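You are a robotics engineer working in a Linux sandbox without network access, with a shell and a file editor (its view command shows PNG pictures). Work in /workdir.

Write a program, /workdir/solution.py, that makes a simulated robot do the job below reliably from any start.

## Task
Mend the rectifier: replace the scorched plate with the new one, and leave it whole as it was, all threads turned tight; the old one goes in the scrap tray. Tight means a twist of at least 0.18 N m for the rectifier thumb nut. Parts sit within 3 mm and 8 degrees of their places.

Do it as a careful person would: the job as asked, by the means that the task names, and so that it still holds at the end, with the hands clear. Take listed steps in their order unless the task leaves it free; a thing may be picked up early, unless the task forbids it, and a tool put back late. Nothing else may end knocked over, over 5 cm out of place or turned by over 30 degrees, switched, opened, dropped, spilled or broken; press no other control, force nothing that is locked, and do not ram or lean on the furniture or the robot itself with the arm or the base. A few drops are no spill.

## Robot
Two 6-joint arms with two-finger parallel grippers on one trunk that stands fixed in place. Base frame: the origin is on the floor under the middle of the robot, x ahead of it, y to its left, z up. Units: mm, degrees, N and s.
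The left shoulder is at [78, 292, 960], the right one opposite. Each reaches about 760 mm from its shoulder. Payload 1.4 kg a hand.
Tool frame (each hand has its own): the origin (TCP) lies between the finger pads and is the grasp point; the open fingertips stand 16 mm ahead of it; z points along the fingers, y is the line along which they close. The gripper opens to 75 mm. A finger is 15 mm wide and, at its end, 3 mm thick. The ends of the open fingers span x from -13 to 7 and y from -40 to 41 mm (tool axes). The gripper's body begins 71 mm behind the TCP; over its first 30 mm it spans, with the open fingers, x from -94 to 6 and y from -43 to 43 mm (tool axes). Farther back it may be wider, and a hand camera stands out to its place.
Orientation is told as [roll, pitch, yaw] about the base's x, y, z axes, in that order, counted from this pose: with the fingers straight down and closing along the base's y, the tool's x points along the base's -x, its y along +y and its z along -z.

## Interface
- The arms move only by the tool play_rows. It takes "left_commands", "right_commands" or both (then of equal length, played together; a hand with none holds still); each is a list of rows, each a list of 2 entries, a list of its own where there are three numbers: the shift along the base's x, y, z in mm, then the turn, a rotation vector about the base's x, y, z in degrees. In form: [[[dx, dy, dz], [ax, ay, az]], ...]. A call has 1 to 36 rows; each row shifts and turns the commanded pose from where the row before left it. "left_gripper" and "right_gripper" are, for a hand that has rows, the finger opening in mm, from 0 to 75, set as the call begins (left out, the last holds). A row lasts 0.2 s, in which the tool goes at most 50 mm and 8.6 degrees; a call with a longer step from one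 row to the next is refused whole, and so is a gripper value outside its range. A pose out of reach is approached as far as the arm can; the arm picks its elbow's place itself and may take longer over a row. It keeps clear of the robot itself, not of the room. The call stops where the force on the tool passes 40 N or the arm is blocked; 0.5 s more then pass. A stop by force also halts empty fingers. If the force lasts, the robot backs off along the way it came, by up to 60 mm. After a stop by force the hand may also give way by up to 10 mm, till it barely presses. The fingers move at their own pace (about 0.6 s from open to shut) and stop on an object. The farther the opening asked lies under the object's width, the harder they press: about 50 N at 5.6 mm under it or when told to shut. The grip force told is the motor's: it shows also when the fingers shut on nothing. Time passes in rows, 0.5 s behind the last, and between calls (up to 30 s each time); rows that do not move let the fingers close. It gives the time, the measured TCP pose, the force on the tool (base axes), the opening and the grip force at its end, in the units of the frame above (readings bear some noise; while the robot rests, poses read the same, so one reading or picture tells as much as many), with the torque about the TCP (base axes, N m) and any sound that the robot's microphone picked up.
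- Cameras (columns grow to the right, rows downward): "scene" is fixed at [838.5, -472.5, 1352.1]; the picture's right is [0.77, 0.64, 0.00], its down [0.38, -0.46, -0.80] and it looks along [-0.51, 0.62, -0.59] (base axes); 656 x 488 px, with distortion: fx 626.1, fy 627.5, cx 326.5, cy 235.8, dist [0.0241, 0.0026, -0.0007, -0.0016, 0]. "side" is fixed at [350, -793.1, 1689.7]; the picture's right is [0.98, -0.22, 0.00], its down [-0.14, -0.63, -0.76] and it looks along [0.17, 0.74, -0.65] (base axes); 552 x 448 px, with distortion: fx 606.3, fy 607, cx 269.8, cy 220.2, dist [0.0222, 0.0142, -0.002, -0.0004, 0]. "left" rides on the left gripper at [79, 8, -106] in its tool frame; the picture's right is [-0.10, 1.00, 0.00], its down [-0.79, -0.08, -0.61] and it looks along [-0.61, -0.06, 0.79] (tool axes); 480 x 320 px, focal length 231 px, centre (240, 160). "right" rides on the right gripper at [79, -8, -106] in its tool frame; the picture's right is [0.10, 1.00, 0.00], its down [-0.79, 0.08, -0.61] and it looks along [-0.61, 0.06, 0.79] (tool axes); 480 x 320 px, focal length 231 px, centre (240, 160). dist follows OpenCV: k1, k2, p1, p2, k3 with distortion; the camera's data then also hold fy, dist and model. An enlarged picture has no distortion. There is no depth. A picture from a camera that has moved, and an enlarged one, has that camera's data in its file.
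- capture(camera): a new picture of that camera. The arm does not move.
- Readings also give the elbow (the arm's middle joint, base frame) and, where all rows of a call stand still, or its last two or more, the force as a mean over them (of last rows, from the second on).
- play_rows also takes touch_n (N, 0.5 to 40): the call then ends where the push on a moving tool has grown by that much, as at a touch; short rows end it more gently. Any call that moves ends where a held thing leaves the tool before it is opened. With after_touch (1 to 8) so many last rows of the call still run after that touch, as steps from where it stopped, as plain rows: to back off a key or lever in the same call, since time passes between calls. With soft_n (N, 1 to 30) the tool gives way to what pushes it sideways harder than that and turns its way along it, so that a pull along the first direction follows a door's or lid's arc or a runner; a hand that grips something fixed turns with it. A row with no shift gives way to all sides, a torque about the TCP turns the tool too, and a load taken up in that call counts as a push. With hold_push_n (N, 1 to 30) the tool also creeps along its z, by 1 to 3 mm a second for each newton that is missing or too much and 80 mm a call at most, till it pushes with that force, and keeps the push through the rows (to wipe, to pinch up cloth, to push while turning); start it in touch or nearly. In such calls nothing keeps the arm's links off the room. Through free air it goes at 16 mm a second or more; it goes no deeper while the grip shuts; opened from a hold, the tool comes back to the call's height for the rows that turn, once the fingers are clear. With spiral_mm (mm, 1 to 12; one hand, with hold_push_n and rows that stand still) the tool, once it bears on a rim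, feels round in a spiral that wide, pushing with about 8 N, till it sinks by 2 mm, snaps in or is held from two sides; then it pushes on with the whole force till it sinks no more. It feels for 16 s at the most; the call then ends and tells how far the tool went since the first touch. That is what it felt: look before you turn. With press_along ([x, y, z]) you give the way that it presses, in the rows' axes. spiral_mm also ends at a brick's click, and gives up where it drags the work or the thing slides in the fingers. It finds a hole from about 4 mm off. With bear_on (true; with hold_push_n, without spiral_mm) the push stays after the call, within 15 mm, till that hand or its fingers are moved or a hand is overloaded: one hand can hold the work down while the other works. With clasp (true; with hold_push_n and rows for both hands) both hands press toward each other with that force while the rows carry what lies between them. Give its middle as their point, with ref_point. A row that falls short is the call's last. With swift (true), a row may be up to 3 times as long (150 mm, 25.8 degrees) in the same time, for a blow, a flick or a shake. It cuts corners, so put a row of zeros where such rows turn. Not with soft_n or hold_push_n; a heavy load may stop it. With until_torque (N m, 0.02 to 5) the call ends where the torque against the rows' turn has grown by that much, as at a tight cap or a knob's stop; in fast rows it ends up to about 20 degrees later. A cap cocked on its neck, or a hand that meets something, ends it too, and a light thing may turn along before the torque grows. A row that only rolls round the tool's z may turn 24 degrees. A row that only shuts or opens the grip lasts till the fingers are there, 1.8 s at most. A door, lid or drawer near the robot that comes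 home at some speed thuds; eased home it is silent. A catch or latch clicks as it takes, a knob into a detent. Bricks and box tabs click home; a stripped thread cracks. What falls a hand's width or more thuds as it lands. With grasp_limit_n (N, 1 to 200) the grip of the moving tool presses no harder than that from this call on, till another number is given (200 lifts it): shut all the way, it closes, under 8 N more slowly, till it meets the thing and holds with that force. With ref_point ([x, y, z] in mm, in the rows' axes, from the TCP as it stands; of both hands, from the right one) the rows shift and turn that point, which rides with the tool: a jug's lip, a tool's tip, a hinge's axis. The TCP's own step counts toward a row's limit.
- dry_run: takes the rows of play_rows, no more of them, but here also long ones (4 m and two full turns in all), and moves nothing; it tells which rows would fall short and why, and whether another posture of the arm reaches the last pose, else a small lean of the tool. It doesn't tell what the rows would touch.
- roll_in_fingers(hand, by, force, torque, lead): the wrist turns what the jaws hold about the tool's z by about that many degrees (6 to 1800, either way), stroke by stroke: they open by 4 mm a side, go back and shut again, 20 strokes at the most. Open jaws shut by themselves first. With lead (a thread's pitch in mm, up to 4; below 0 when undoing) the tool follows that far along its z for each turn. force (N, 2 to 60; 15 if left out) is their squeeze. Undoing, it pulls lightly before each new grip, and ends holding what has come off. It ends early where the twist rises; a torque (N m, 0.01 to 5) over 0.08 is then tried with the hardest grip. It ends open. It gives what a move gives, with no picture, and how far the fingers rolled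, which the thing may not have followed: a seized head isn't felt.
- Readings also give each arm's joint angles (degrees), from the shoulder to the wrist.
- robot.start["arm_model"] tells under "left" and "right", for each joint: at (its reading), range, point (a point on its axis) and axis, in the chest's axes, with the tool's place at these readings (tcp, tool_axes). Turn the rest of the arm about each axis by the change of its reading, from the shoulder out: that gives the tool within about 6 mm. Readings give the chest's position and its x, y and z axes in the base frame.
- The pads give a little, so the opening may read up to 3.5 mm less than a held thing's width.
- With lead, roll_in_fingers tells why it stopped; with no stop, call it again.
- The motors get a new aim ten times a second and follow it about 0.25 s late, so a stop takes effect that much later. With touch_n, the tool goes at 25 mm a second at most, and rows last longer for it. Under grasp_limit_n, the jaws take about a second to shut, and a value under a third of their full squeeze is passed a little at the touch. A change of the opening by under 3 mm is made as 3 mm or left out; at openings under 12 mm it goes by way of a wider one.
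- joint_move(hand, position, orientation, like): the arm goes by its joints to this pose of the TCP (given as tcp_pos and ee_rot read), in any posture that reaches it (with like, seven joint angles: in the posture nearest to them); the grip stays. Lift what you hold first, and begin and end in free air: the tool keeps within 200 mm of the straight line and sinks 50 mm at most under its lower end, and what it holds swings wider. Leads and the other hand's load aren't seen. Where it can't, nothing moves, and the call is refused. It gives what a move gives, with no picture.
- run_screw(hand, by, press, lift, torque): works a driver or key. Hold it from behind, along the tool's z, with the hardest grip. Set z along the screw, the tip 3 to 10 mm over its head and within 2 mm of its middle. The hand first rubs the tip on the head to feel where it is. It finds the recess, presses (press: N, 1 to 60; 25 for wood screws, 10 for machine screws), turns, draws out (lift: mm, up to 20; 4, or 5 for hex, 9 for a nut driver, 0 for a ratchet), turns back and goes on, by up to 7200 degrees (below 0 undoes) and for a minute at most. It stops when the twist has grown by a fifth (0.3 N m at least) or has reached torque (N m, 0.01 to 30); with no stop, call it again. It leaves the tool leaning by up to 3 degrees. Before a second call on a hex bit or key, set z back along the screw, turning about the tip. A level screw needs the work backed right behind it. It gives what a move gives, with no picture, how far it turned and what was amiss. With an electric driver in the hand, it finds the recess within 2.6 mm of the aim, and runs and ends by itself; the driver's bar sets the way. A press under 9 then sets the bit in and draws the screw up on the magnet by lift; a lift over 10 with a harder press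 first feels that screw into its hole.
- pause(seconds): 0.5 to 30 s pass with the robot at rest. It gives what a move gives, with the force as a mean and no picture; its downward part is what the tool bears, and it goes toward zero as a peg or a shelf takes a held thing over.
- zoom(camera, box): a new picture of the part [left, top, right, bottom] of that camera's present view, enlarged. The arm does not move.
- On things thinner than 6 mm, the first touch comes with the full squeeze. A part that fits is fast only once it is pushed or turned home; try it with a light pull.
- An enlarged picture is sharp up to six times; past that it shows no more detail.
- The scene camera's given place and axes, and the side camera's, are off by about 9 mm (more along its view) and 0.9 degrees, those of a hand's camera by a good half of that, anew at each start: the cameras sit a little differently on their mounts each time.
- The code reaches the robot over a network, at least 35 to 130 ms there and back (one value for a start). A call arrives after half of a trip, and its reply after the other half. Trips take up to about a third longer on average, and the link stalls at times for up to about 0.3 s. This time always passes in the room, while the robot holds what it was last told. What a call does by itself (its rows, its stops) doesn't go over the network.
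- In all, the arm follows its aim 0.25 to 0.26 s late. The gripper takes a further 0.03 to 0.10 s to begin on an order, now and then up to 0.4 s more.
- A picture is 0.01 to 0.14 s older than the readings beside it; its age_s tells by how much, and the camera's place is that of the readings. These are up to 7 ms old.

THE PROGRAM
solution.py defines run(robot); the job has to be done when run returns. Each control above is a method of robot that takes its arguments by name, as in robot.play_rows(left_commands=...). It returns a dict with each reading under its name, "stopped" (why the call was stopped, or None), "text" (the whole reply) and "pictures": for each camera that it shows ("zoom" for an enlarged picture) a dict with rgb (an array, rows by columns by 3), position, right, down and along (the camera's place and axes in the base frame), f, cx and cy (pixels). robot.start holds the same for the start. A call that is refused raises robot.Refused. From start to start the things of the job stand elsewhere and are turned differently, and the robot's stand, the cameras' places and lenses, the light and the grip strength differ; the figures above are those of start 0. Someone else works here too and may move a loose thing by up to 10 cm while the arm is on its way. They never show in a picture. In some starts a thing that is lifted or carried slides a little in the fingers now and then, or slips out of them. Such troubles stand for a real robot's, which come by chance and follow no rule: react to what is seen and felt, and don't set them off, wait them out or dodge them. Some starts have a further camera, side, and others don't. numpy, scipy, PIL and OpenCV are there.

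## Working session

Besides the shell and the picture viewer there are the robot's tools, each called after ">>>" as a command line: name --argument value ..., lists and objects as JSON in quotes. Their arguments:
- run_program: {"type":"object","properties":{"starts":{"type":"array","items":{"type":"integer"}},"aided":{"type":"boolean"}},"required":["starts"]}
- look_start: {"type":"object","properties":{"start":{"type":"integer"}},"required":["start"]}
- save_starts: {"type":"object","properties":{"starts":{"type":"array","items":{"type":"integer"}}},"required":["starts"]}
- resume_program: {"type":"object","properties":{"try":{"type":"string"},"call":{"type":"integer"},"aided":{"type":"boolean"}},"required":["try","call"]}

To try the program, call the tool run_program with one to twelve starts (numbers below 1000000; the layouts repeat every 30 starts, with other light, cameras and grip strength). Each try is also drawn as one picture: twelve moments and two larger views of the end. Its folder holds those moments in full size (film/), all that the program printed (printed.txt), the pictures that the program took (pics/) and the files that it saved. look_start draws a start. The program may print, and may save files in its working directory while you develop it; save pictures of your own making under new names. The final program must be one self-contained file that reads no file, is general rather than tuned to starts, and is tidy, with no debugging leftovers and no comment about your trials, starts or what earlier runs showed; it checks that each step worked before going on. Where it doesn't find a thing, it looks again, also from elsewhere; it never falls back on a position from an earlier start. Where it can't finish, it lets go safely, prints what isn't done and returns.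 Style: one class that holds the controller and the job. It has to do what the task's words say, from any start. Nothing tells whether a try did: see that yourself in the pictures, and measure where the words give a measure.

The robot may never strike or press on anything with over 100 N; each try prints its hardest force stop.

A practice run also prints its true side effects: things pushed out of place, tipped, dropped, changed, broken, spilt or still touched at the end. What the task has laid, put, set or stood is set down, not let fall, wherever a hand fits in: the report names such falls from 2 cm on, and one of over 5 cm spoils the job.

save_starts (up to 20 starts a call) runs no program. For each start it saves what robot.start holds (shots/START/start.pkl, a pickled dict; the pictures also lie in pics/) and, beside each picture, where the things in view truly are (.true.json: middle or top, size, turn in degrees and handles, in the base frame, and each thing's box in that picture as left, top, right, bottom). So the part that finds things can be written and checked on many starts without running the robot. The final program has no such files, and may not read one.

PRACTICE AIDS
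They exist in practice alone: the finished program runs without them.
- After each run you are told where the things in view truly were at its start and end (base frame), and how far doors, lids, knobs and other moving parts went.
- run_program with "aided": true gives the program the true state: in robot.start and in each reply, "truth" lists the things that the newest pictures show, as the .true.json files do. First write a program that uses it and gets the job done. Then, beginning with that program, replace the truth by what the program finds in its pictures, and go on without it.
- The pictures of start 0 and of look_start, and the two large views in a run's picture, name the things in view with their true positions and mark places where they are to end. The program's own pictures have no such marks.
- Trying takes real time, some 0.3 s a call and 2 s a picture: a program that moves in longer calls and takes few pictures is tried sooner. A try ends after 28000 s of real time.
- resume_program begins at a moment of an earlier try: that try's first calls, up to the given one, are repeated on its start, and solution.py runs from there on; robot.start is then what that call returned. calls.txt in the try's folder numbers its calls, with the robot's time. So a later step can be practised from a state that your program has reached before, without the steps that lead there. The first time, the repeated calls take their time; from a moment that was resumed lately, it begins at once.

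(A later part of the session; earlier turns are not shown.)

```bash
cd /workdir; wc -l src/*; cat src/a_geometry.py src/c_arm.py
```

```text
  174 src/a_geometry.py
  192 src/b_vision.py
  265 src/c_arm.py
  257 src/d_see.py
  451 src/e_job.py
 1339 total
"""Replace the scorched plate of a rectifier stack, with the left arm and its hand camera."""
from contextlib import suppress
from itertools import product
from types import SimpleNamespace

import cv2
import numpy as np
from scipy.ndimage import maximum_filter1d
from scipy.spatial.transform import Rotation

JOINTS = [0, 1, 3, 4, 5, 6]
FRICTION = np.array([0.35, 1.2, 0.8, 0.7, 0.8, 0.7])
RUN_UP = np.array([0.4, -0.7, 1.2, -0.7, 0.9, 0.8])
LEAN = 20.0
DOWN = np.diag([-1.0, 1.0, -1.0])
MOUNT, OFFSET, SAG, TOOL, STUD = slice(0, 6), slice(6, 12), slice(12, 18), slice(18, 21), slice(21, 24)
BLUE, RED = (-1, 0, 1), (1, -1, 0)
SIDES = np.array([[1., 0, 0], [0, 1, 0], [-1, 0, 0], [0, -1, 0]])
BENCH = 740.0
STAND_FRONT, STAND_TOP = 170.0, 885.0
BLOCK, BLOCK_TOP = (50, 40), 24.0
REST_TOP, TRAY_FLOOR = 16.0, 4.0
STUD_TIP = 137.0
HOVER = 155.0
THREAD = 6.0
MARGINS = ((12, 50), (8, 40), (4, 30))
NUT_ROOM = (2.5, 2.5, 2.2)
PRESS = 12.0
TWIST = 0.37


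def rot(v):
    return cv2.Rodrigues(np.array(v, float))[0]


def rotvec(R):
    return Rotation.from_matrix(R).as_rotvec()


def frame(R=None, p=(0, 0, 0)):
    T = np.eye(4)
    T[:3, 3] = p
    if R is not None:
        T[:3, :3] = R
    return T


def inv(T):
    return frame(T[:3, :3].T, -T[:3, :3].T @ T[:3, 3])


def apply(T, points):
    return np.asarray(points, float) @ T[:3, :3].T + T[:3, 3]


def nudge(x):
    return frame(rot(x[3:]), x[:3])


def twist(T):
    return np.r_[T[:3, 3], rotvec(T[:3, :3])]


def shift(x=0.0, y=0.0, z=0.0):
    return frame(p=(x, y, z))


def level(p, yaw):
    return frame(rot([0, 0, np.radians(yaw)]), p)


def turn(angle):
    return level((0, 0, 0), angle)


def pitch(angle):
    return frame(rot([0, np.radians(angle), 0]))


def roll(angle):
    return frame(rot([np.radians(angle), 0, 0]))


def spins(period, droop=0.0):
    """Turns in small steps through one period of a thing's symmetry."""
    return [turn(angle) @ roll(droop) for angle in np.arange(0, period or 1, 7.5)]


def heading(T):
    return np.degrees(np.arctan2(T[1, 0] - T[0, 1], T[0, 0] + T[1, 1]))


def wrap(angle, period=360.0):
    return (angle + period / 2) % period - period / 2


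def apart(A, B):
    return np.hypot(*(A - B)[:2, 3])


def alike(A, B):
    d = twist(inv(A) @ B)
    return np.linalg.norm(d[:3]) < 15 and np.linalg.norm(d[3:]) < np.radians(20)


def between(A, B, t):
    R = rot(t * rotvec(B[:3, :3] @ A[:3, :3].T)) @ A[:3, :3]
    return frame(R, A[:3, 3] + t * (B[:3, 3] - A[:3, 3]))


def eased(n):
    """n fractions that rise to 1, gently at both ends."""
    speed = np.minimum(np.minimum(np.arange(1, n + 1), np.arange(n, 0, -1)), 3.0)
    return np.cumsum(speed) / speed.sum()


def read_tool(reply):
    R = Rotation.from_euler('xyz', reply['left_ee_rot'], degrees=True).as_matrix()
    return frame(R @ DOWN, reply['left_tcp_pos'])


def told_pose(picture):
    axes = np.array([picture['right'], picture['down'], picture['along']]).T
    return frame(Rotation.from_matrix(axes).as_matrix(), picture['position'])


def leg(A, B, pace=30.0):
    """Poses from A to B, at most pace mm and 6 degrees apart."""
    d = twist(inv(A) @ B)
    n = 2 + int(max(np.linalg.norm(d[:3]) / pace, np.degrees(np.linalg.norm(d[3:])) / 6))
    return [between(A, B, t) for t in eased(n)]


# The frame between the fingertips, level when the hand leans forward by LEAN, and points on the hand in it.
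# A finger is a wedge; its y counts outward from its pad.
TIP = frame((rot([0, -np.radians(LEAN), 0]) @ DOWN).T, (5.7, 0, 15))
FINGER = apply(inv(TIP), [(x, y, 16 - 62 * t) for t in np.linspace(0, 1, 12) for y in (0, 3 + 24 * t)
                          for x in np.linspace(6, -7 - 87 * t, 2 + int(7 * t))])
BODY = apply(inv(TIP), [
    *product(range(-94, 7, 14), range(-42, 43, 14), [-62]), *product(range(-94, 7, 14), (-58, 58), [-101]),
    *[(x, y, z) for y in (-17, -4, 8, 20, 33)
      for x, z in ((18, -100), (32, -100), (47, -109), (62, -118), (79, -106), (96, -93), (110, -111))]])


def make_view(picture, pose):
    return SimpleNamespace(rgb=picture['rgb'].astype(np.float32), f=picture['f'], pose=pose,
                           centre=np.array([picture['cx'], picture['cy']]) - 0.5)


def project(view, points):
    return view.centre + view.f * points[..., :2] / np.maximum(points[..., 2:], 1.0)


def in_picture(view, uv, margin=2):
    size = np.array(view.rgb.shape[1::-1])
    return np.all((uv > margin) & (uv < size - 1 - margin), axis=-1)


def sample(image, uv):
    return cv2.remap(image, uv.astype(np.float32), None, cv2.INTER_LINEAR, borderMode=cv2.BORDER_REPLICATE)


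def hidden(points, eye, solids):
    out = np.zeros(len(points), bool)
    ray = eye - points
    for (x, y), half, low, high in solids:
        for z in np.linspace(low, high, 2 + int((high - low) / 1.5)):
            t = (z - points[:, 2]) / ray[:, 2]
            d = points[:, :2] + t[:, None] * ray[:, :2] - (x, y)
            inside = np.hypot(*d.T) < half if np.isscalar(half) else np.all(abs(d) < half, axis=1)
            out |= inside & (t > 2e-3)
    return out


class Mender:
    def __init__(self, robot):
        self.robot = robot
        start = robot.start
        model = start['arm_model']['left']
        chest = np.array(start['chest position'])
        self.home = np.array(model['at'])[JOINTS]
        self.limits = np.array(model['range'])[JOINTS] + [2.0, -2.0]
        self.limits[2, 0] = 25.0
        self.pivots = np.array(model['point'])[JOINTS] + chest
        self.axes = np.array(model['axis'])[JOINTS]
        self.axes /= np.linalg.norm(self.axes, axis=1)[:, None]
        self.home_tool = frame(Rotation.from_matrix(np.array(model['tool_axes']).T).as_matrix(), model['tcp'] + chest)
        self.mount = inv(read_tool(start)) @ told_pose(start['pictures']['left'])
        self.focal = start['pictures']['left']['f']

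        # Estimated together: camera mount, joint offsets, joint sag, tool shift and the foot of the stud.
        self.x = np.zeros(24)
        self.x[SAG] = [0, 0.4, 0.1, 1.9, 2.4, 0]
        self.x[STUD] = [480, 120, BENCH]
        self.cov = np.diag(np.repeat([5, 12, 0.012, 0.5, 3, 0.5, 1.5, 50], [2, 1, 3, 3, 3, 6, 3, 3]) ** 2)
        self.fix = np.eye(4)
        self.yaw, self.calibrated = 0.0, False
        self.take(start)
        self.command = self.aim = self.home

        self.stack = make_stack()
        self.lug, self.nut = self.stack[-4], self.stack[-1]
        self.new = make_thing('new plate', 'plate', 25, grip=1.8, tint=BLUE)
        self.tray = make_thing('scrap tray', 'tray', 55, height=22, tint=RED)
        self.things = self.stack + [self.new, self.tray]
        self.whole, self.spots, self.tried = list(self.stack), [], []
        self.old = self.rest = self.part = self.askew = self.load = self.held = None
        self.tight, self.troubles = False, 0

    # ---- kinematics

    def forward(self, q):
        T, axes, pivots = np.eye(4), [], []
        for axis, pivot, angle in zip(self.axes, self.pivots, np.radians(q - self.home)):
            axes.append(T[:3, :3] @ axis)
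            pivots.append(apply(T, pivot))
            R = rot(axis * angle)
            T = T @ frame(R, pivot - R @ pivot)
        T = T @ self.home_tool
        return T, np.radians(np.hstack([np.cross(axes, T[:3, 3] - pivots), axes]).T)

    def tool(self, q, x):
        T, J = self.forward(q)
        levers = np.degrees(J[2] + np.cross(J[3:].T, T[:3, :3] @ [-44, 0, -110])[:, 2]) / 400
        return self.forward(q + x[OFFSET] - x[SAG] * levers)[0] @ shift(*x[TOOL])

    def camera(self, q, x):
        return self.tool(q, x) @ self.mount @ nudge(x[MOUNT])

    def tip(self):
        return self.fix @ self.tool(self.q, self.x) @ TIP

    def eye(self):
        return self.fix @ self.camera(self.q, self.x)

    def stud(self, z=0.0, yaw=None):
        return level(self.x[STUD] + [0, 0, z], self.yaw if yaw is None else yaw)

    def on_bench(self, X, yaw):
        return level(np.r_[X[:2, 3], self.x[STUD][2]], yaw)

    def above_bench(self, X):
        return X[2, 3] - self.x[STUD][2]

    def bearing(self, X):
        x, y, _ = X[:3, 3] - self.pivots[0]
        return np.degrees(np.arctan2(y, x))

    def distance(self, X):
        return np.hypot(*(X[:2, 3] - self.pivots[0, :2]))

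    def solve(self, F, q=None, lever=200.0):
        """Joint readings that put the fingertips at F, and by how much they miss it."""
        goal = inv(self.fix) @ F @ inv(TIP)
        q = self.aim if q is None else q
        weight = np.repeat([1, lever], 3)
        for _ in range(30):
            T = self.tool(q, self.x)
            error = weight * np.r_[goal[:3, 3] - T[:3, 3], rotvec(goal[:3, :3] @ T[:3, :3].T)]
            J = weight[:, None] * self.forward(q)[1]
            step = np.linalg.solve(J.T @ J + 1e-3 * np.eye(6), J.T @ error)
            J = J * (np.clip(q + 1e-3 * np.sign(step), *self.limits.T) != q)
            step = np.linalg.solve(J.T @ J + 1e-3 * np.eye(6), J.T @ error)
            q, before = np.clip(q + step / max(1, abs(step).max() / 15), *self.limits.T), q
            if abs(q - before).max() < 0.02:
                break
        return q, np.linalg.norm(error)

    def clear_of_robot(self, F):
        """Whether the hand, with its fingertips at F, keeps off the robot's stand and shoulder."""
        points = apply(F, BODY)
        off_stand = (points[:, 0] > STAND_FRONT) | (points[:, 2] > STAND_TOP)
        return np.all(off_stand & (np.linalg.norm(points - self.pivots[1], axis=1) > 70))

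    def reachable(self, F, elbow=0.0):
        """Whether the fingertips can get to F, with the elbow bent by that much at least."""
        if abs(wrap(heading(F) - self.bearing(F))) > 100 or not self.clear_of_robot(F):
            return False
        q, error = self.solve(F)
        return error < 1 and q[2] > elbow

    def first_in_reach(self, poses):
        return next(filter(self.reachable, poses), None)

    def obstacles(self, spare):
        """Boxes round all that is known to stand on the bench, as pose, half sizes and height."""
        stud, tray = self.stud(), self.tray.place
        boxes = [(stud, BLOCK, BLOCK_TOP), (stud, (8, 8), STUD_TIP), (stud @ self.lug.middle, self.lug.half, 40),
                 (stud @ shift(y=190), (400, 100), 95)]
        if tray is not None:
            boxes += [(tray @ turn(angle) @ shift(54), (2, 55), 22) for angle in (0, 90, 180, 270)]
        if self.rest is not None:
            boxes.append((self.rest, (30, 30), REST_TOP - 3))
        for part in self.things[:-1]:
            X = self.stud(part.foot) if self.on_stud(part) else part.place
            if X is not None and part is not spare and part is not self.load:
                boxes.append((X @ part.middle, part.half, part.height))
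        return boxes

    def lack(self, F, beside=12.0, above=11.0, gaps=(0, 40, 75), spare=None):
        """How much higher than at F the hand and its load have to be to keep these margins from all obstacles."""
        points = [BODY - [0, 0, 5]] + [(FINGER + [0, gap / 2, 0]) * [1, side, 1] for gap in gaps for side in (-1, 1)]
        if self.load:
            corners = [(x, y, 0) for x, y in product(*np.linspace(-self.load.half, self.load.half, 5).T)]
            points.append(apply(self.held @ self.load.middle, corners))
        points = apply(F, np.vstack(points))
        lack = self.x[STUD][2] - points[:len(BODY), 2].min()
        for X, half, height in self.obstacles(spare):
            local = apply(inv(X), points)
            inside = np.all(abs(local[:, :2]) < np.add(half, beside), axis=1)
            lack = np.max(height + above - local[inside, 2], initial=lack)
        return lack

    # ---- motion

    def take(self, reply):
        """Keep a reply; the pose reading refines the joint readings, which come rounded."""
        self.reply = reply
        self.gap = reply['left_finger_gap']
        q = np.array(reply['left_joint angles'])[JOINTS]
        (T, J), read = self.forward(q), read_tool(reply)
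        weight = 1 / np.array([.15, .15, .15, .001, .001, .001])
        error = weight * np.r_[read[:3, 3] - T[:3, 3], rotvec(read[:3, :3] @ T[:3, :3].T)]
        J = weight[:, None] * J
        self.q = q + np.linalg.solve(J.T @ J + np.eye(6) / 0.04 ** 2, J.T @ error)

    def play(self, commands, **options):
        """Send joint commands as rows. A stop that was not asked for is raised."""
        rows, ends = [], []
        for q in commands:
            before = ends[-1] if ends else self.command
            A, B = self.forward(before)[0], self.forward(q)[0]
            angle = np.degrees(np.linalg.norm(rotvec(B[:3, :3] @ A[:3, :3].T)))
            n = 1 + int(max(np.linalg.norm(B[:3, 3] - A[:3, 3]) / 45, angle / (25 if options.get('swift') else 8.4)))
            for k in range(1, n + 1):
                ends.append(before + (q - before) * k / n)
                B = self.forward(ends[-1])[0]
                rows.append([list(B[:3, 3] - A[:3, 3]), list(np.degrees(rotvec(B[:3, :3] @ A[:3, :3].T)))])
                A = B
        for k in range(0, len(rows), 36):
            self.take(self.robot.play_rows(left_commands=rows[k:k + 36], **options))
            self.command = ends[k:k + 36][-1]
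            stopped = self.reply['stopped']
            if stopped or abs(self.q - self.command).max() > 8:
                self.command = self.aim = self.q
                if stopped and 'until_torque' in options:
                    return
                raise RuntimeError(stopped or 'the arm fell short')

    def follow(self, frames, wait=0, **options):
        """Pass through the poses, each joint leading by its friction; wait rows let the fingers move first."""
        path = [self.aim]
        for F in frames:
            q, error = self.solve(F, path[-1])
            if error > 3:
                q, error = self.solve(F, q, lever=25.0)
            if error > 12:
                raise RuntimeError('a pose is out of reach')
            path.append(q)
        path[0] = self.q
        leads = FRICTION * np.clip(np.diff(path, axis=0) / 0.06, -1, 1)
        commands = [self.command] * wait + list(path[1:] + leads)
        self.aim = path[-1]
        self.play(commands + [commands[-1], self.aim], **options)

    def glide(self, F, pace=30.0, **options):
        self.follow(leg(self.tip(), F, pace), **options)

    def travel(self, F, **options):
        """Straight up, across above whatever is in the way, and straight down to F."""
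        A = self.tip()
        cruise = self.x[STUD][2] + 55
        ends = [shift(z=max(0, cruise - X[2, 3])) @ X for X in (A, F)]
        track = [between(*ends, t) for t in np.linspace(0, 1, 41)]
        length = apart(A, F) + 1e-6
        z = np.array([X[2, 3] + max(0, self.lack(X) + min(6, length / 5)) for X in track])
        z = maximum_filter1d(z, 1 + 2 * min(int(1200 / length), 40), mode='nearest')
        z = np.maximum(z, np.minimum(np.maximum.accumulate(z), np.maximum.accumulate(z[::-1])[::-1]))
        track = [shift(z=height - X[2, 3]) @ X for X, height in zip(track, z)]
        steps = [twist(inv(X) @ Y) for X, Y in zip(track, track[1:])]
        rows = np.cumsum([1e-6] + [max(np.linalg.norm(d[:3]) / 25, np.linalg.norm(d[3:]) / 0.1) for d in steps])
        places = np.interp(eased(2 + int(rows[-1])) * rows[-1], rows, np.arange(41))
        frames = [between(track[min(int(u), 39)], track[min(int(u), 39) + 1], u - min(int(u), 39)) for u in places]
        rise = leg(A, track[0], 20) if track[0][2, 3] > A[2, 3] + 3 else []
        sink = leg(track[-1], F, 15) if track[-1][2, 3] > F[2, 3] else []
        self.follow(rise + frames + sink, **options)
        if abs(self.q - self.aim).max() > 2.5:
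            self.restate_aim()

    def restate_aim(self):
        """Give the aim as an absolute pose, since rows that fall short or drift leave the command off it."""
        T, like = self.forward(self.aim)[0], np.insert(self.aim, 2, 0.0)
        angles = Rotation.from_matrix(T[:3, :3] @ DOWN).as_euler('xyz', degrees=True)
        with suppress(self.robot.Refused):
            self.take(self.robot.joint_move(hand='left', position=list(T[:3, 3]), orientation=list(angles),
                                            like=list(like)))
            self.command = self.aim
            if self.reply['stopped']:
                self.command = self.aim = self.q
                raise RuntimeError(self.reply['stopped'])

    def near(self, F, room):
        error = twist(inv(F) @ self.tip())
        return np.all(abs(error[:3]) < room) and np.linalg.norm(error[3:]) < 0.07

    def settle(self, F, room):
        """Come to rest near F, running each joint up to its aim from one side and learning the command's offset."""
        lead, learnt = FRICTION * np.sign(RUN_UP), 0.0
        self.aim = aim = self.solve(F)[0]
        for k in range(12):
            ramp = [aim - lead + RUN_UP * t for t in (0.65, 0.3, 0, 0)]
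            self.play([aim + RUN_UP + lead] * 3 + ramp + [aim])
            step = np.clip(learnt + (self.q - aim) * max(0.75 / (1 + k / 2), 0.3), -2.0, 2.0) - learnt
            self.command, learnt = self.command + step, learnt + step
            if self.near(F, room):
                return
        self.command = self.command - learnt
        raise RuntimeError('the hand does not come to rest at its place')

    def reach(self, F, room, pace=8.0):
        if not self.near(F, room):
            self.glide(F, pace)
        if not self.near(F, room):
            self.settle(F, room)

    def fingers(self, gap, **options):
        self.play([self.command], left_gripper=gap, **options)

    def clear_right_arm(self):
        start = self.robot.start
        pivot = np.add(start['arm_model']['right']['point'][0], start['chest position'])
        arm = np.array(self.reply['right_tcp_pos']) - pivot
        angles = eased(18) * (-50 - np.degrees(np.arctan2(arm[1], arm[0])))
        places = [apply(turn(angle), arm) for angle in np.r_[0, angles]]
        rows = [[list(d), [0, 0, a]] for d, a in zip(np.diff(places, axis=0), np.diff(angles, prepend=0))]
        self.take(self.robot.play_rows(right_commands=rows))
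        if self.reply['stopped']:
            raise RuntimeError(self.reply['stopped'])
```

```bash
cd /workdir; cat src/d_see.py; cat runs/035_start172/plays.txt | cut -c1-230 | head -70
```

```text
    # ---- seeing

    def picture(self, X, half):
        """An enlarged picture that shows about half mm all round the origin of X."""
        p = apply(inv(self.eye()), X[:3, 3])
        h = int(np.clip(half * self.focal / max(p[2], 1), 26, 160)) // 2 * 2
        size = np.array([1.5 * h, h])
        middle = np.clip([240, 160] + self.focal * p[:2] / max(p[2], 1), size, [480, 320] - size).round()
        reply = self.robot.zoom(camera='left', box=[int(u) for u in np.r_[middle - size, middle + size]])
        return make_view(reply['pictures']['zoom'], self.eye())

    def learn(self, residual, noise):
        """Kalman update from a function of the state that should be zero."""
        x = self.x
        for _ in range(2):
            r = residual(x)
            J = np.array([(residual(x + 1e-4 * e) - r) / 1e-4 for e in np.eye(len(x))]).T
            gain = self.cov @ J.T @ np.linalg.inv(J @ self.cov @ J.T + noise)
            x = self.x - gain @ (r + J @ (self.x - x))
        self.x = x
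        self.cov = self.cov - gain @ J @ self.cov

    def calibrate_fingers(self):
        """Find both fingertips in the picture, at two openings, and learn where the camera sits."""
        middles = []
        for gap in (60, 30):
            self.fingers(gap)
            view = self.picture(self.tip(), gap / 3 + 16)
            half = self.gap / 2 + 1.63
            tips = apply(inv(view.pose) @ self.tip(), [[0, -half, 0], [0, half, 0]])
            rays = [np.r_[(finger_apex(view, project(view, p), view.f / p[2]) - view.centre) / view.f, 1] for p in tips]
            depths = np.linalg.lstsq(np.c_[-rays[0], rays[1]], tips[1] - tips[0], rcond=None)[0]
            middles.append((depths[0] * rays[0] + depths[1] * rays[1]) / 2)
        if np.linalg.norm(middles[0] - middles[1]) > 2.5:
            return False
        seen = 0.75 * middles[0] + 0.25 * middles[1]
        self.learn(lambda x: apply(self.mount @ nudge(x[MOUNT]), seen) - TIP[:3, 3], 0.05 ** 2 * np.eye(3))
        return True

    def on_stud(self, part):
        return any(other is part for other in self.stack)

    def top_plate(self):
        return [part for part in self.stack if part.shape == 'plate'][-1]

    def locate_top_plate(self, view, guess, half):
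        """The uppermost plate's pose and information matrix, or None. It is scorched if its frame is not blue."""
        plate, lifts = self.top_plate(), np.linspace(-0.4, 0.4, 5) * half
        known, rim = plate.tint, np.vstack([line(n * 22.5 + [0, 0, 5], n, 20)[:, :3] for n in SIDES])
        for plate.tint in (BLUE, None) if known and not plate.moved and half < 20 else (known,):
            quality, X, H = locate(view, plate, guess, half, (20, 20, 0.1), lifts, solids=covering(self.stack, plate))
            if quality > 0.58 if plate.tint else quality > 0.66 and colour_share(view, X, rim, BLUE, 0.4) < 0.2:
                return X, H
        plate.tint = known
        return None

    def sight_stack(self, half=4.0):
        """Measure the stud by the uppermost plate on it, and return the picture."""
        plate = self.top_plate()
        self.fix = np.eye(4)
        for reach in (half, 16):
            view = self.picture(self.stud(plate.foot + 14), 36 + reach)
            found = self.locate_top_plate(view, self.stud(plate.foot), reach)
            if found:
                break
        else:
            raise RuntimeError('the stack is not where it was')
        X, H = found
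        seen, yaw = inv(view.pose) @ X, heading(X)

        def residual(x):
            return twist(inv(seen) @ inv(self.camera(self.q, x)) @ level(x[STUD] + [0, 0, plate.foot], yaw))

        local = np.diag([0.9, 0.9, 0.9, 0.005, 0.005, 1.0]) ** 2
        noise = np.linalg.inv(H) + local
        self.cov[STUD, STUD] += np.diag([1, 1, 0]) * (self.calibrated * max(1, apart(X, self.stud()) / 3)) ** 2
        self.learn(residual, noise)
        error = local @ np.linalg.solve(noise, residual(self.x))
        self.fix = shift(*apply(turn(yaw), error[:3]))
        view.pose = self.eye()
        if not plate.moved:
            self.yaw += wrap(heading(view.pose @ seen) - self.yaw, 90)
        return view

    def stack_guesses(self):
        plate = self.top_plate()
        middle = self.stud(plate.foot, 0)
        for camera in ('scene', 'side'):
            if camera in self.robot.start['pictures']:
                picture = self.robot.capture(camera=camera)['pictures'][camera]
                view, avoid = make_view(picture, told_pose(picture)), []
                for _ in range(2):
                    X = search(view, plate, middle, 260, spins(90), covering(self.stack, plate), avoid)[1]
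                    avoid.append((X[:3, 3], 50))
                    yield X
        for x, y in product((0, -110), (0, -110, 110)):
            yield shift(x, y) @ middle

    def find_stack(self):
        """Try likely places with the hand camera till the top plate shows; the red lug tells the stack's front."""
        plate = self.top_plate()
        for guess in self.stack_guesses():
            guess = level(guess[:3, 3], self.bearing(guess))
            vantage = self.first_in_reach(guess @ shift(-back, 0, 200 - plate.foot) for back in (70, 100, 130))
            if vantage is None:
                continue
            self.travel(vantage)
            found = self.locate_top_plate(self.picture(guess, 90), guess, 80)
            if found and abs(found[0] - guess)[2, 3] < 45:
                self.x[STUD] = found[0][:3, 3] - [0, 0, plate.foot]
                self.cov[STUD, STUD] += 50 ** 2 * np.eye(3)
                self.yaw += wrap(heading(found[0]) - self.yaw, 90)
                view = self.sight_stack(12)
                if self.on_stud(self.lug):
                    self.yaw += max((0, 90, 180, -90), key=lambda angle: self.lug_match(view, self.yaw + angle))
                return
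        raise RuntimeError('the rectifier was not found')

    def lug_match(self, view, yaw):
        X, solids = self.stud(self.lug.foot, yaw), covering(self.stack, self.lug)
        shown = len(visible(self.lug, inv(view.pose) @ X, solids))
        return search(view, self.lug, X, 1, solids=solids)[0] * shown + 20 * red_sleeve(view, X)

    def over_stack(self, offset, z, yaw=None, **options):
        """Bring a point of the hand above the stud and measure the stack, which may have been moved."""
        self.travel(self.stud(z, yaw) @ offset, **options)
        try:
            return self.sight_stack()
        except RuntimeError:
            self.find_stack()
            self.travel(self.stud(z, yaw) @ offset)
            return self.sight_stack(12)

    def see_on_stud(self, view, part):
        """The level pose of a part anywhere between its seat and the stud's tip, or None. A free lug droops."""
        solids, matches = covering(self.stack, part), []
        turns = spins(part.period, part.droop * all(other.foot <= part.foot for other in self.stack))
        for z in np.arange(part.foot, STUD_TIP, 3.0):
            quality, X, _ = locate(view, part, self.stud(z), 1, (0.7, 3, 0.03), turns=turns, solids=solids)
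            if quality > 0.55 and apart(X, self.stud()) < 3 and self.above_bench(X) > part.foot - 3:
                matches.append((quality, z, X))
        if not matches:
            return None
        X = max(matches)[2]
        return self.stud(self.above_bench(X), self.yaw + wrap(heading(X) - self.yaw, part.period or 1e-9))

    def see_top_part(self, view):
        """The pose of the uppermost part, from this picture or else from a new one."""
        X = self.see_on_stud(view, self.stack[-1])
        X = self.see_on_stud(self.sight_stack(), self.stack[-1]) if X is None else X
        if X is None:
            raise RuntimeError(f'the {self.stack[-1].name} does not show on the stud')
        return X

    def see_load(self):
        """Measure how the load sits between the fingers."""
        load, guess = self.load, self.tip() @ self.held
        for half in (7, 10):
            view = self.picture(guess @ load.middle @ shift(z=5), load.span + 7 + half)
            quality, X, _ = locate(view, load, guess, half, (8, 2.5, 0.04, 0.02), (-3, 0, 3), spins(0))
            slide = twist(inv(self.tip()) @ X @ load.grip)
            if quality > 0.55 and np.linalg.norm(slide[:3]) < 7 and np.linalg.norm(slide[3:]) < 0.12:
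                self.held = inv(self.tip()) @ X
                return
        raise RuntimeError(f'the {load.name} has shifted in the fingers')

    def lookalikes(self, thing):
        """Circles round the known things that this one could be mistaken for, and round the back of the bench."""
        known = [(other.place[:3, 3], other.radius) for other in self.things if other.place is not None
                 and other is not thing and other is not self.tray and thing.tint in (None, other.tint)]
        if self.rest is not None and not thing.tint:
            known.append((self.rest[:3, 3], 30))
        return known + [(self.x[STUD], 25), (apply(self.stud(), (0, 1095, 0)), 1000)]

    def floor(self, thing, X):
        """The height of what a thing at X lies on: the block, the plate rest, the tray or else the bench."""
        floors = [(self.stud(), BLOCK, BLOCK_TOP), (self.rest, 30, REST_TOP), (self.tray.place, 52, TRAY_FLOOR)]
        if thing is self.new and not thing.moved and self.above_bench(X) > REST_TOP / 2:
            return REST_TOP
        return max((height for Y, half, height in floors if Y is not None and thing is not self.tray
                    and np.all(abs(inv(Y) @ X)[:2, 3] < half)), default=0.0)

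    def see_on_bench(self, thing, guess, half, lifts, least, avoid=()):
        """Look for a thing within half mm of a guess; if it is there, its place is renewed."""
        view = self.picture(guess @ shift(z=5), min(half + thing.span + 6, 120))
        quality, X, _ = locate(view, thing, guess, half, (20, 4, 0.02), lifts, avoid=[*self.lookalikes(thing), *avoid])
        ray, floor = view.pose[:3, 3] - X[:3, 3], self.floor(thing, X)
        error = self.above_bench(X) - floor
        if quality < least - 0.12 * (thing is self.tray) or abs(error) > 4 + np.linalg.norm(ray) / 25:
            return False
        if thing is self.lug and red_sleeve(view, X) < 0.5:
            return False
        yaw = self.yaw if thing.last is None else heading(thing.last)
        yaw += wrap(heading(X) - yaw, thing.period or 1e-9)
        thing.place = thing.last = level(X[:3, 3] - 0.6 * error * ray / ray[2], yaw)
        if thing is self.new and floor == REST_TOP:
            self.rest = self.on_bench(thing.place, yaw)
        return True

    def see_near(self, thing, half=20, least=0.5):
        """Look for a thing at its place, and then again farther round it."""
        guess, lifts = thing.place, (-6, 0, 6)
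        return self.see_on_bench(thing, guess, half, lifts, least) or self.see_on_bench(thing, guess, 60, lifts, 0.6)

    def look_closely(self, thing, least):
        """Go as near to a thing's place as the surroundings allow and look for it."""
        X = level(thing.place[:3, 3], self.bearing(thing.place))
        vantages = [X @ shift(-back, 0, 45) for back in (25, 60, 100, 140)] + [X @ shift(10, 0, 70) @ pitch(20)]
        vantage = self.first_in_reach(shift(z=max(0, self.lack(F))) @ F for F in vantages)
        if vantage is None:
            return False
        self.travel(vantage)
        return self.see_near(thing, 30, least)

    def vantages(self):
        """Poses that show the whole bench between them; its near side takes a steeper view."""
        yaw = self.bearing(self.stud())
        poses = [self.stud(HOVER + 5, yaw) @ shift(x, y) for x, y in
                 ((-140, 0), (0, 0), (-130, -130), (0, -130), (-60, 70))]
        for angle in (25, 0, -25):
            ray = level(np.r_[self.pivots[0, :2], self.x[STUD][2] + HOVER], yaw + angle)
            poses.append(self.first_in_reach(ray @ shift(d) @ pitch(20) for d in range(200, 340, 20)))
        return [F for F in poses if F is not None and self.reachable(F)]

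    def find(self, thing):
        """Search the bench from several sides, beginning where the thing was last seen."""
        last, mistaken = self.stud() if thing.last is None else thing.last, []
        vantages = sorted(self.vantages(), key=lambda F: apart(F @ shift(110), last))
        for least, vantage in product((0.6, 0.5), vantages):
            self.travel(vantage)
            below = self.on_bench(vantage, heading(vantage))
            guesses = [below @ shift(x, y) for x, y in product((30, 190), (0, -160, 160))]
            for guess in sorted(guesses, key=lambda X: apart(X, last)):
                if self.see_on_bench(thing, guess, 100, (-8, 0, 8, 16, 24), least, mistaken):
                    if self.look_closely(thing, least):
                        return
                    mistaken.append((thing.place[:3, 3], 15))
                    thing.place = None
                    self.travel(vantage)
        thing.place = None
        raise RuntimeError(f'the {thing.name} was not found')

    def map_bench(self):
        """List the bare spots in front of the rectifier with the room round each, the handiest first."""
        vantages = list(filter(self.reachable, [self.stud(HOVER) @ shift(x, -100) for x in range(-240, 1, 30)]))
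        if not vantages:
            raise RuntimeError('the bench is out of reach')
        bare = False
        for vantage in vantages[::3]:
            self.travel(vantage, left_gripper=75)
            grid, shown = bare_bench(self.picture(vantage @ shift(120, 0, -HOVER), 300), self.stud())
            bare = bare | shown
        rooms = 2 * cv2.distanceTransform(np.uint8(bare), cv2.DIST_L2, 5)
        spots = [(self.stud() @ shift(x, y), room) for (x, y), room in
                 zip(grid[::4, ::4].reshape(-1, 2), rooms[::4, ::4].ravel()) if y < -40 and room > 20]
        self.spots = sorted(spots, key=lambda spot:
                            apart(spot[0], self.stud()) + max(450, self.distance(spot[0])) + 2 * max(0, 40 - spot[1]))
3 15 [ 9.3 27.2 75.2 56.8 89.8 -0. ] [-0.23 -0.16 -0.02  0.03 -0.2  -0.  ] [0.2 1.1 1.2] 75.0 [0.5, -0.4, 0.2]
6 14 [ 12.7  50.6  41.8  77.9 101.6  41.8] [-0.06 -1.   -0.55  0.39 -0.21 -0.18] [ 0.8  0.5 10.9] 60.1 [0.7, 0.0, 0.4]
8 20 [  6.   57.6  30.3  84.9  73.7 -45.6] [ 0.25  0.53 -1.36  0.48  0.32  0.31] [ 2.2 -0.1  1.6] 60.1 [1.5, 0.1, 1.0]
11 9 [  7.9  52.9  41.6  73.4  79.4 -23.8] [-0.04 -1.09  0.59  0.41 -0.18 -0.54] [-2.3 -1.2  6.5] 60.1 [-3.4, 0.2, -0.8]
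13 15 [ -2.    0.5 126.8  46.8  73.2 -44.1] [ 0.32  0.5   0.79 -0.3   0.18  0.31] [-2.3 -4.1 -5.8] 75.0 [0.0, -0.9, -1.7]
15 7 [  8.4  14.1 110.6  46.9  76.1 -33.8] [0.05 0.48 0.38 0.15 0.23 0.01] [-3.3 -1.8 -4.7] 75.0 [-0.2, 0.1, -0.5]
17 7 [ 15.3  29.4  88.2  51.8  78.  -27.2] [-0.04  0.06  0.46 -0.3   0.02 -0.17] [-1.3 -0.1 -2.5] 75.0 [-0.5, 0.0, 0.0]
19 14 [ 12.2  36.  111.   23.6  77.1 -30. ] [0.54 0.35 0.01 0.46 0.21 0.57] [-1.5 -5.  -2.6] 75.0 [-1.2, 0.4, -0.7]
20 1 [ 12.2  36.  111.   23.6  77.1 -30. ] [0.52 0.35 0.01 0.44 0.2  0.57] [-1.4 -4.8 -2.6] 60.1 [-0.5, -0.4, 0.4]
22 1 [ 12.2  36.  111.   23.6  77.1 -30. ] [0.52 0.33 0.   0.43 0.22 0.57] [-1.3 -4.7 -2.5] 30.0 [0.3, -0.6, 0.0]
24 18 [  8.4  54.9  39.5  73.3  79.9 -22.5] [ 0.29  0.63 -1.09  0.45  0.01 -0.18] [ 2.5 -1.3 -0.4] 60.1 [3.3, 0.0, 0.7]
27 9 [  9.   18.2 100.2  49.2  87.   -2.5] [ 0.09 -0.1   1.34 -0.46  0.13 -0.06] [-4.3 -2.9 -5.7] 60.1 [-1.4, -0.2, 0.1]
31 16 [19.3 74.1 24.5 71.  86.8 -2.1] [-0.02  2.78 -0.98  1.53 -0.11  0.22] [ -9.9  -4.4 -22.3] 60.1 [3.5, -1.3, -1.4]
35 16 [  9.   15.9 101.5  47.2  86.7  -2.6] [0. 0. 0. 0. 0. 0.] [0. 0. 0.] 60.1 [-2.7, 1.3, -1.0]
36 11 [27.  25.9 89.6 53.9 92.5 14.6] [-0.33  0.85  0.48  0.34 -0.64 -0.32] [-5.3 -0.7 -8.8] 60.1 [-1.8, 1.1, -0.4]
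38 11 [19.4 59.4 42.5 63.9 87.  -1.9] [-0.06  2.11 -5.91  3.12  0.09  0.47] [7.  3.4 8.7] 60.1 [3.1, -0.5, 1.7]
42 13 [  9.   18.6 100.6  48.9  86.8  -2.5] [ 0.11  0.31  1.69 -0.81 -0.1  -0.02] [-4.6 -4.2 -9.9] 60.1 [-0.3, -0.4, -0.5]
45 12 [ -2.4  24.4 115.5  27.5  87.1  -2.2] [0.21 0.25 0.16 0.22 0.22 0.3 ] [-1.4 -2.7 -2.4] 60.1 [-0.3, -0.1, -0.2]
47 14 [ -2.4  -2.3 123.7  51.2  72.9 -44.4] [ 0.09 -0.05 -0.4   0.44 -0.21  0.23] [ 1.1 -0.8  1.9] 75.0 [0.7, -0.3, 0.4]
49 9 [  8.1  11.6 108.8  50.2  76.  -34.5] [ 0.1  -0.24  0.54  0.22  0.02 -0.19] [-2.9 -2.4 -1.3] 75.0 [-3.6, 1.0, -0.8]
51 7 [ 14.7  28.1  86.1  54.9  78.1 -27.9] [-0.11 -0.02  0.61 -0.31  0.1  -0.17] [-2.1  0.4 -2.8] 75.0 [-1.4, 0.1, -0.2]
53 10 [  8.   66.6  21.8  85.   76.1 -34.2] [ 0.24  4.12 -3.21  2.94  0.17  0.3 ] [ -6.4  -6.5 -23.2] 44.0 [1.0, -0.1, -1.1]
58 12 [10.1 26.1 76.4 61.6 86.9 -2.9] [0. 0. 0. 0. 0. 0.] [0. 0. 0.] 44.0 [-3.5, 1.2, -1.7]
59 10 [ 9.  61.2 29.3 79.3 86.1 -5. ] [ 0.14  4.01 -4.39  3.69  0.12 -0.06] [ -5.   -4.2 -16.7] 47.0 [4.0, -0.4, -0.2]
62 11 [  7.9  63.2  24.   83.4  75.8 -34.3] [ 0.12  1.64 -0.99  0.92 -0.11  0.18] [ -1.7  -3.  -10.5] 47.0 [2.2, -0.4, 0.2]
65 9 [  8.9  17.  100.9  46.9  87.5  -2.7] [0. 0. 0. 0. 0. 0.] [0. 0. 0.] 47.0 [-2.6, 0.2, -0.6]
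66 11 [ 9.  65.4 23.4 81.7 86.6 -4.9] [-0.1   5.74 -7.27  5.06  0.01  0.15] [ -5.4  -2.6 -19.4] 47.0 [3.3, -0.1, -0.4]
69 11 [  8.2  64.7  23.4  82.1  76.8 -34.5] [ 0.2   1.26 -1.58  0.87  0.22  0.12] [ 0.3 -1.3 -4.3] 44.0 [3.8, -0.7, 1.2]
73 11 [ 8.3 23.8 80.3 60.5 87.5 -2.8] [0. 0. 0. 0. 0. 0.] [0. 0. 0.] 44.0 [-3.0, 0.1, -1.4]
74 10 [ 9.  65.7 21.8 83.9 86.7 -4.9] [-0.05  5.37 -6.15  5.14  0.06  0.17] [ -8.5  -5.  -21.6] 47.0 [2.6, -1.0, -0.7]
77 11 [  8.1  63.4  23.1  82.6  76.6 -34.1] [ 0.09  1.61 -1.9   1.12 -0.    0.33] [-0.2 -1.5 -6.1] 47.0 [3.2, 0.6, 0.8]
80 9 [ 8.9 18.4 98.  48.6 87.5 -3.2] [0. 0. 0. 0. 0. 0.] [0. 0. 0.] 47.0 [-2.6, 0.4, -1.2]
81 11 [ 9.  67.4 18.8 83.6 86.7 -4.7] [-0.08  4.92 -6.21  4.4  -0.1   0.01] [ -5.7  -3.2 -17.4] 47.0 [1.7, -0.2, -0.5]
84 11 [  8.1  61.9  26.5  78.5  76.7 -33.7] [ 0.05 -0.57  1.48 -1.33 -0.06  0.24] [ 2.   0.3 -1.1] 47.0 [-0.6, 0.4, -1.7]
87 11 [ 9.1 20.4 89.4 54.9 87.6 -3. ] [0. 0. 0. 0. 0. 0.] [0. 0. 0.] 60.1 [-2.9, 0.5, -0.6]
```

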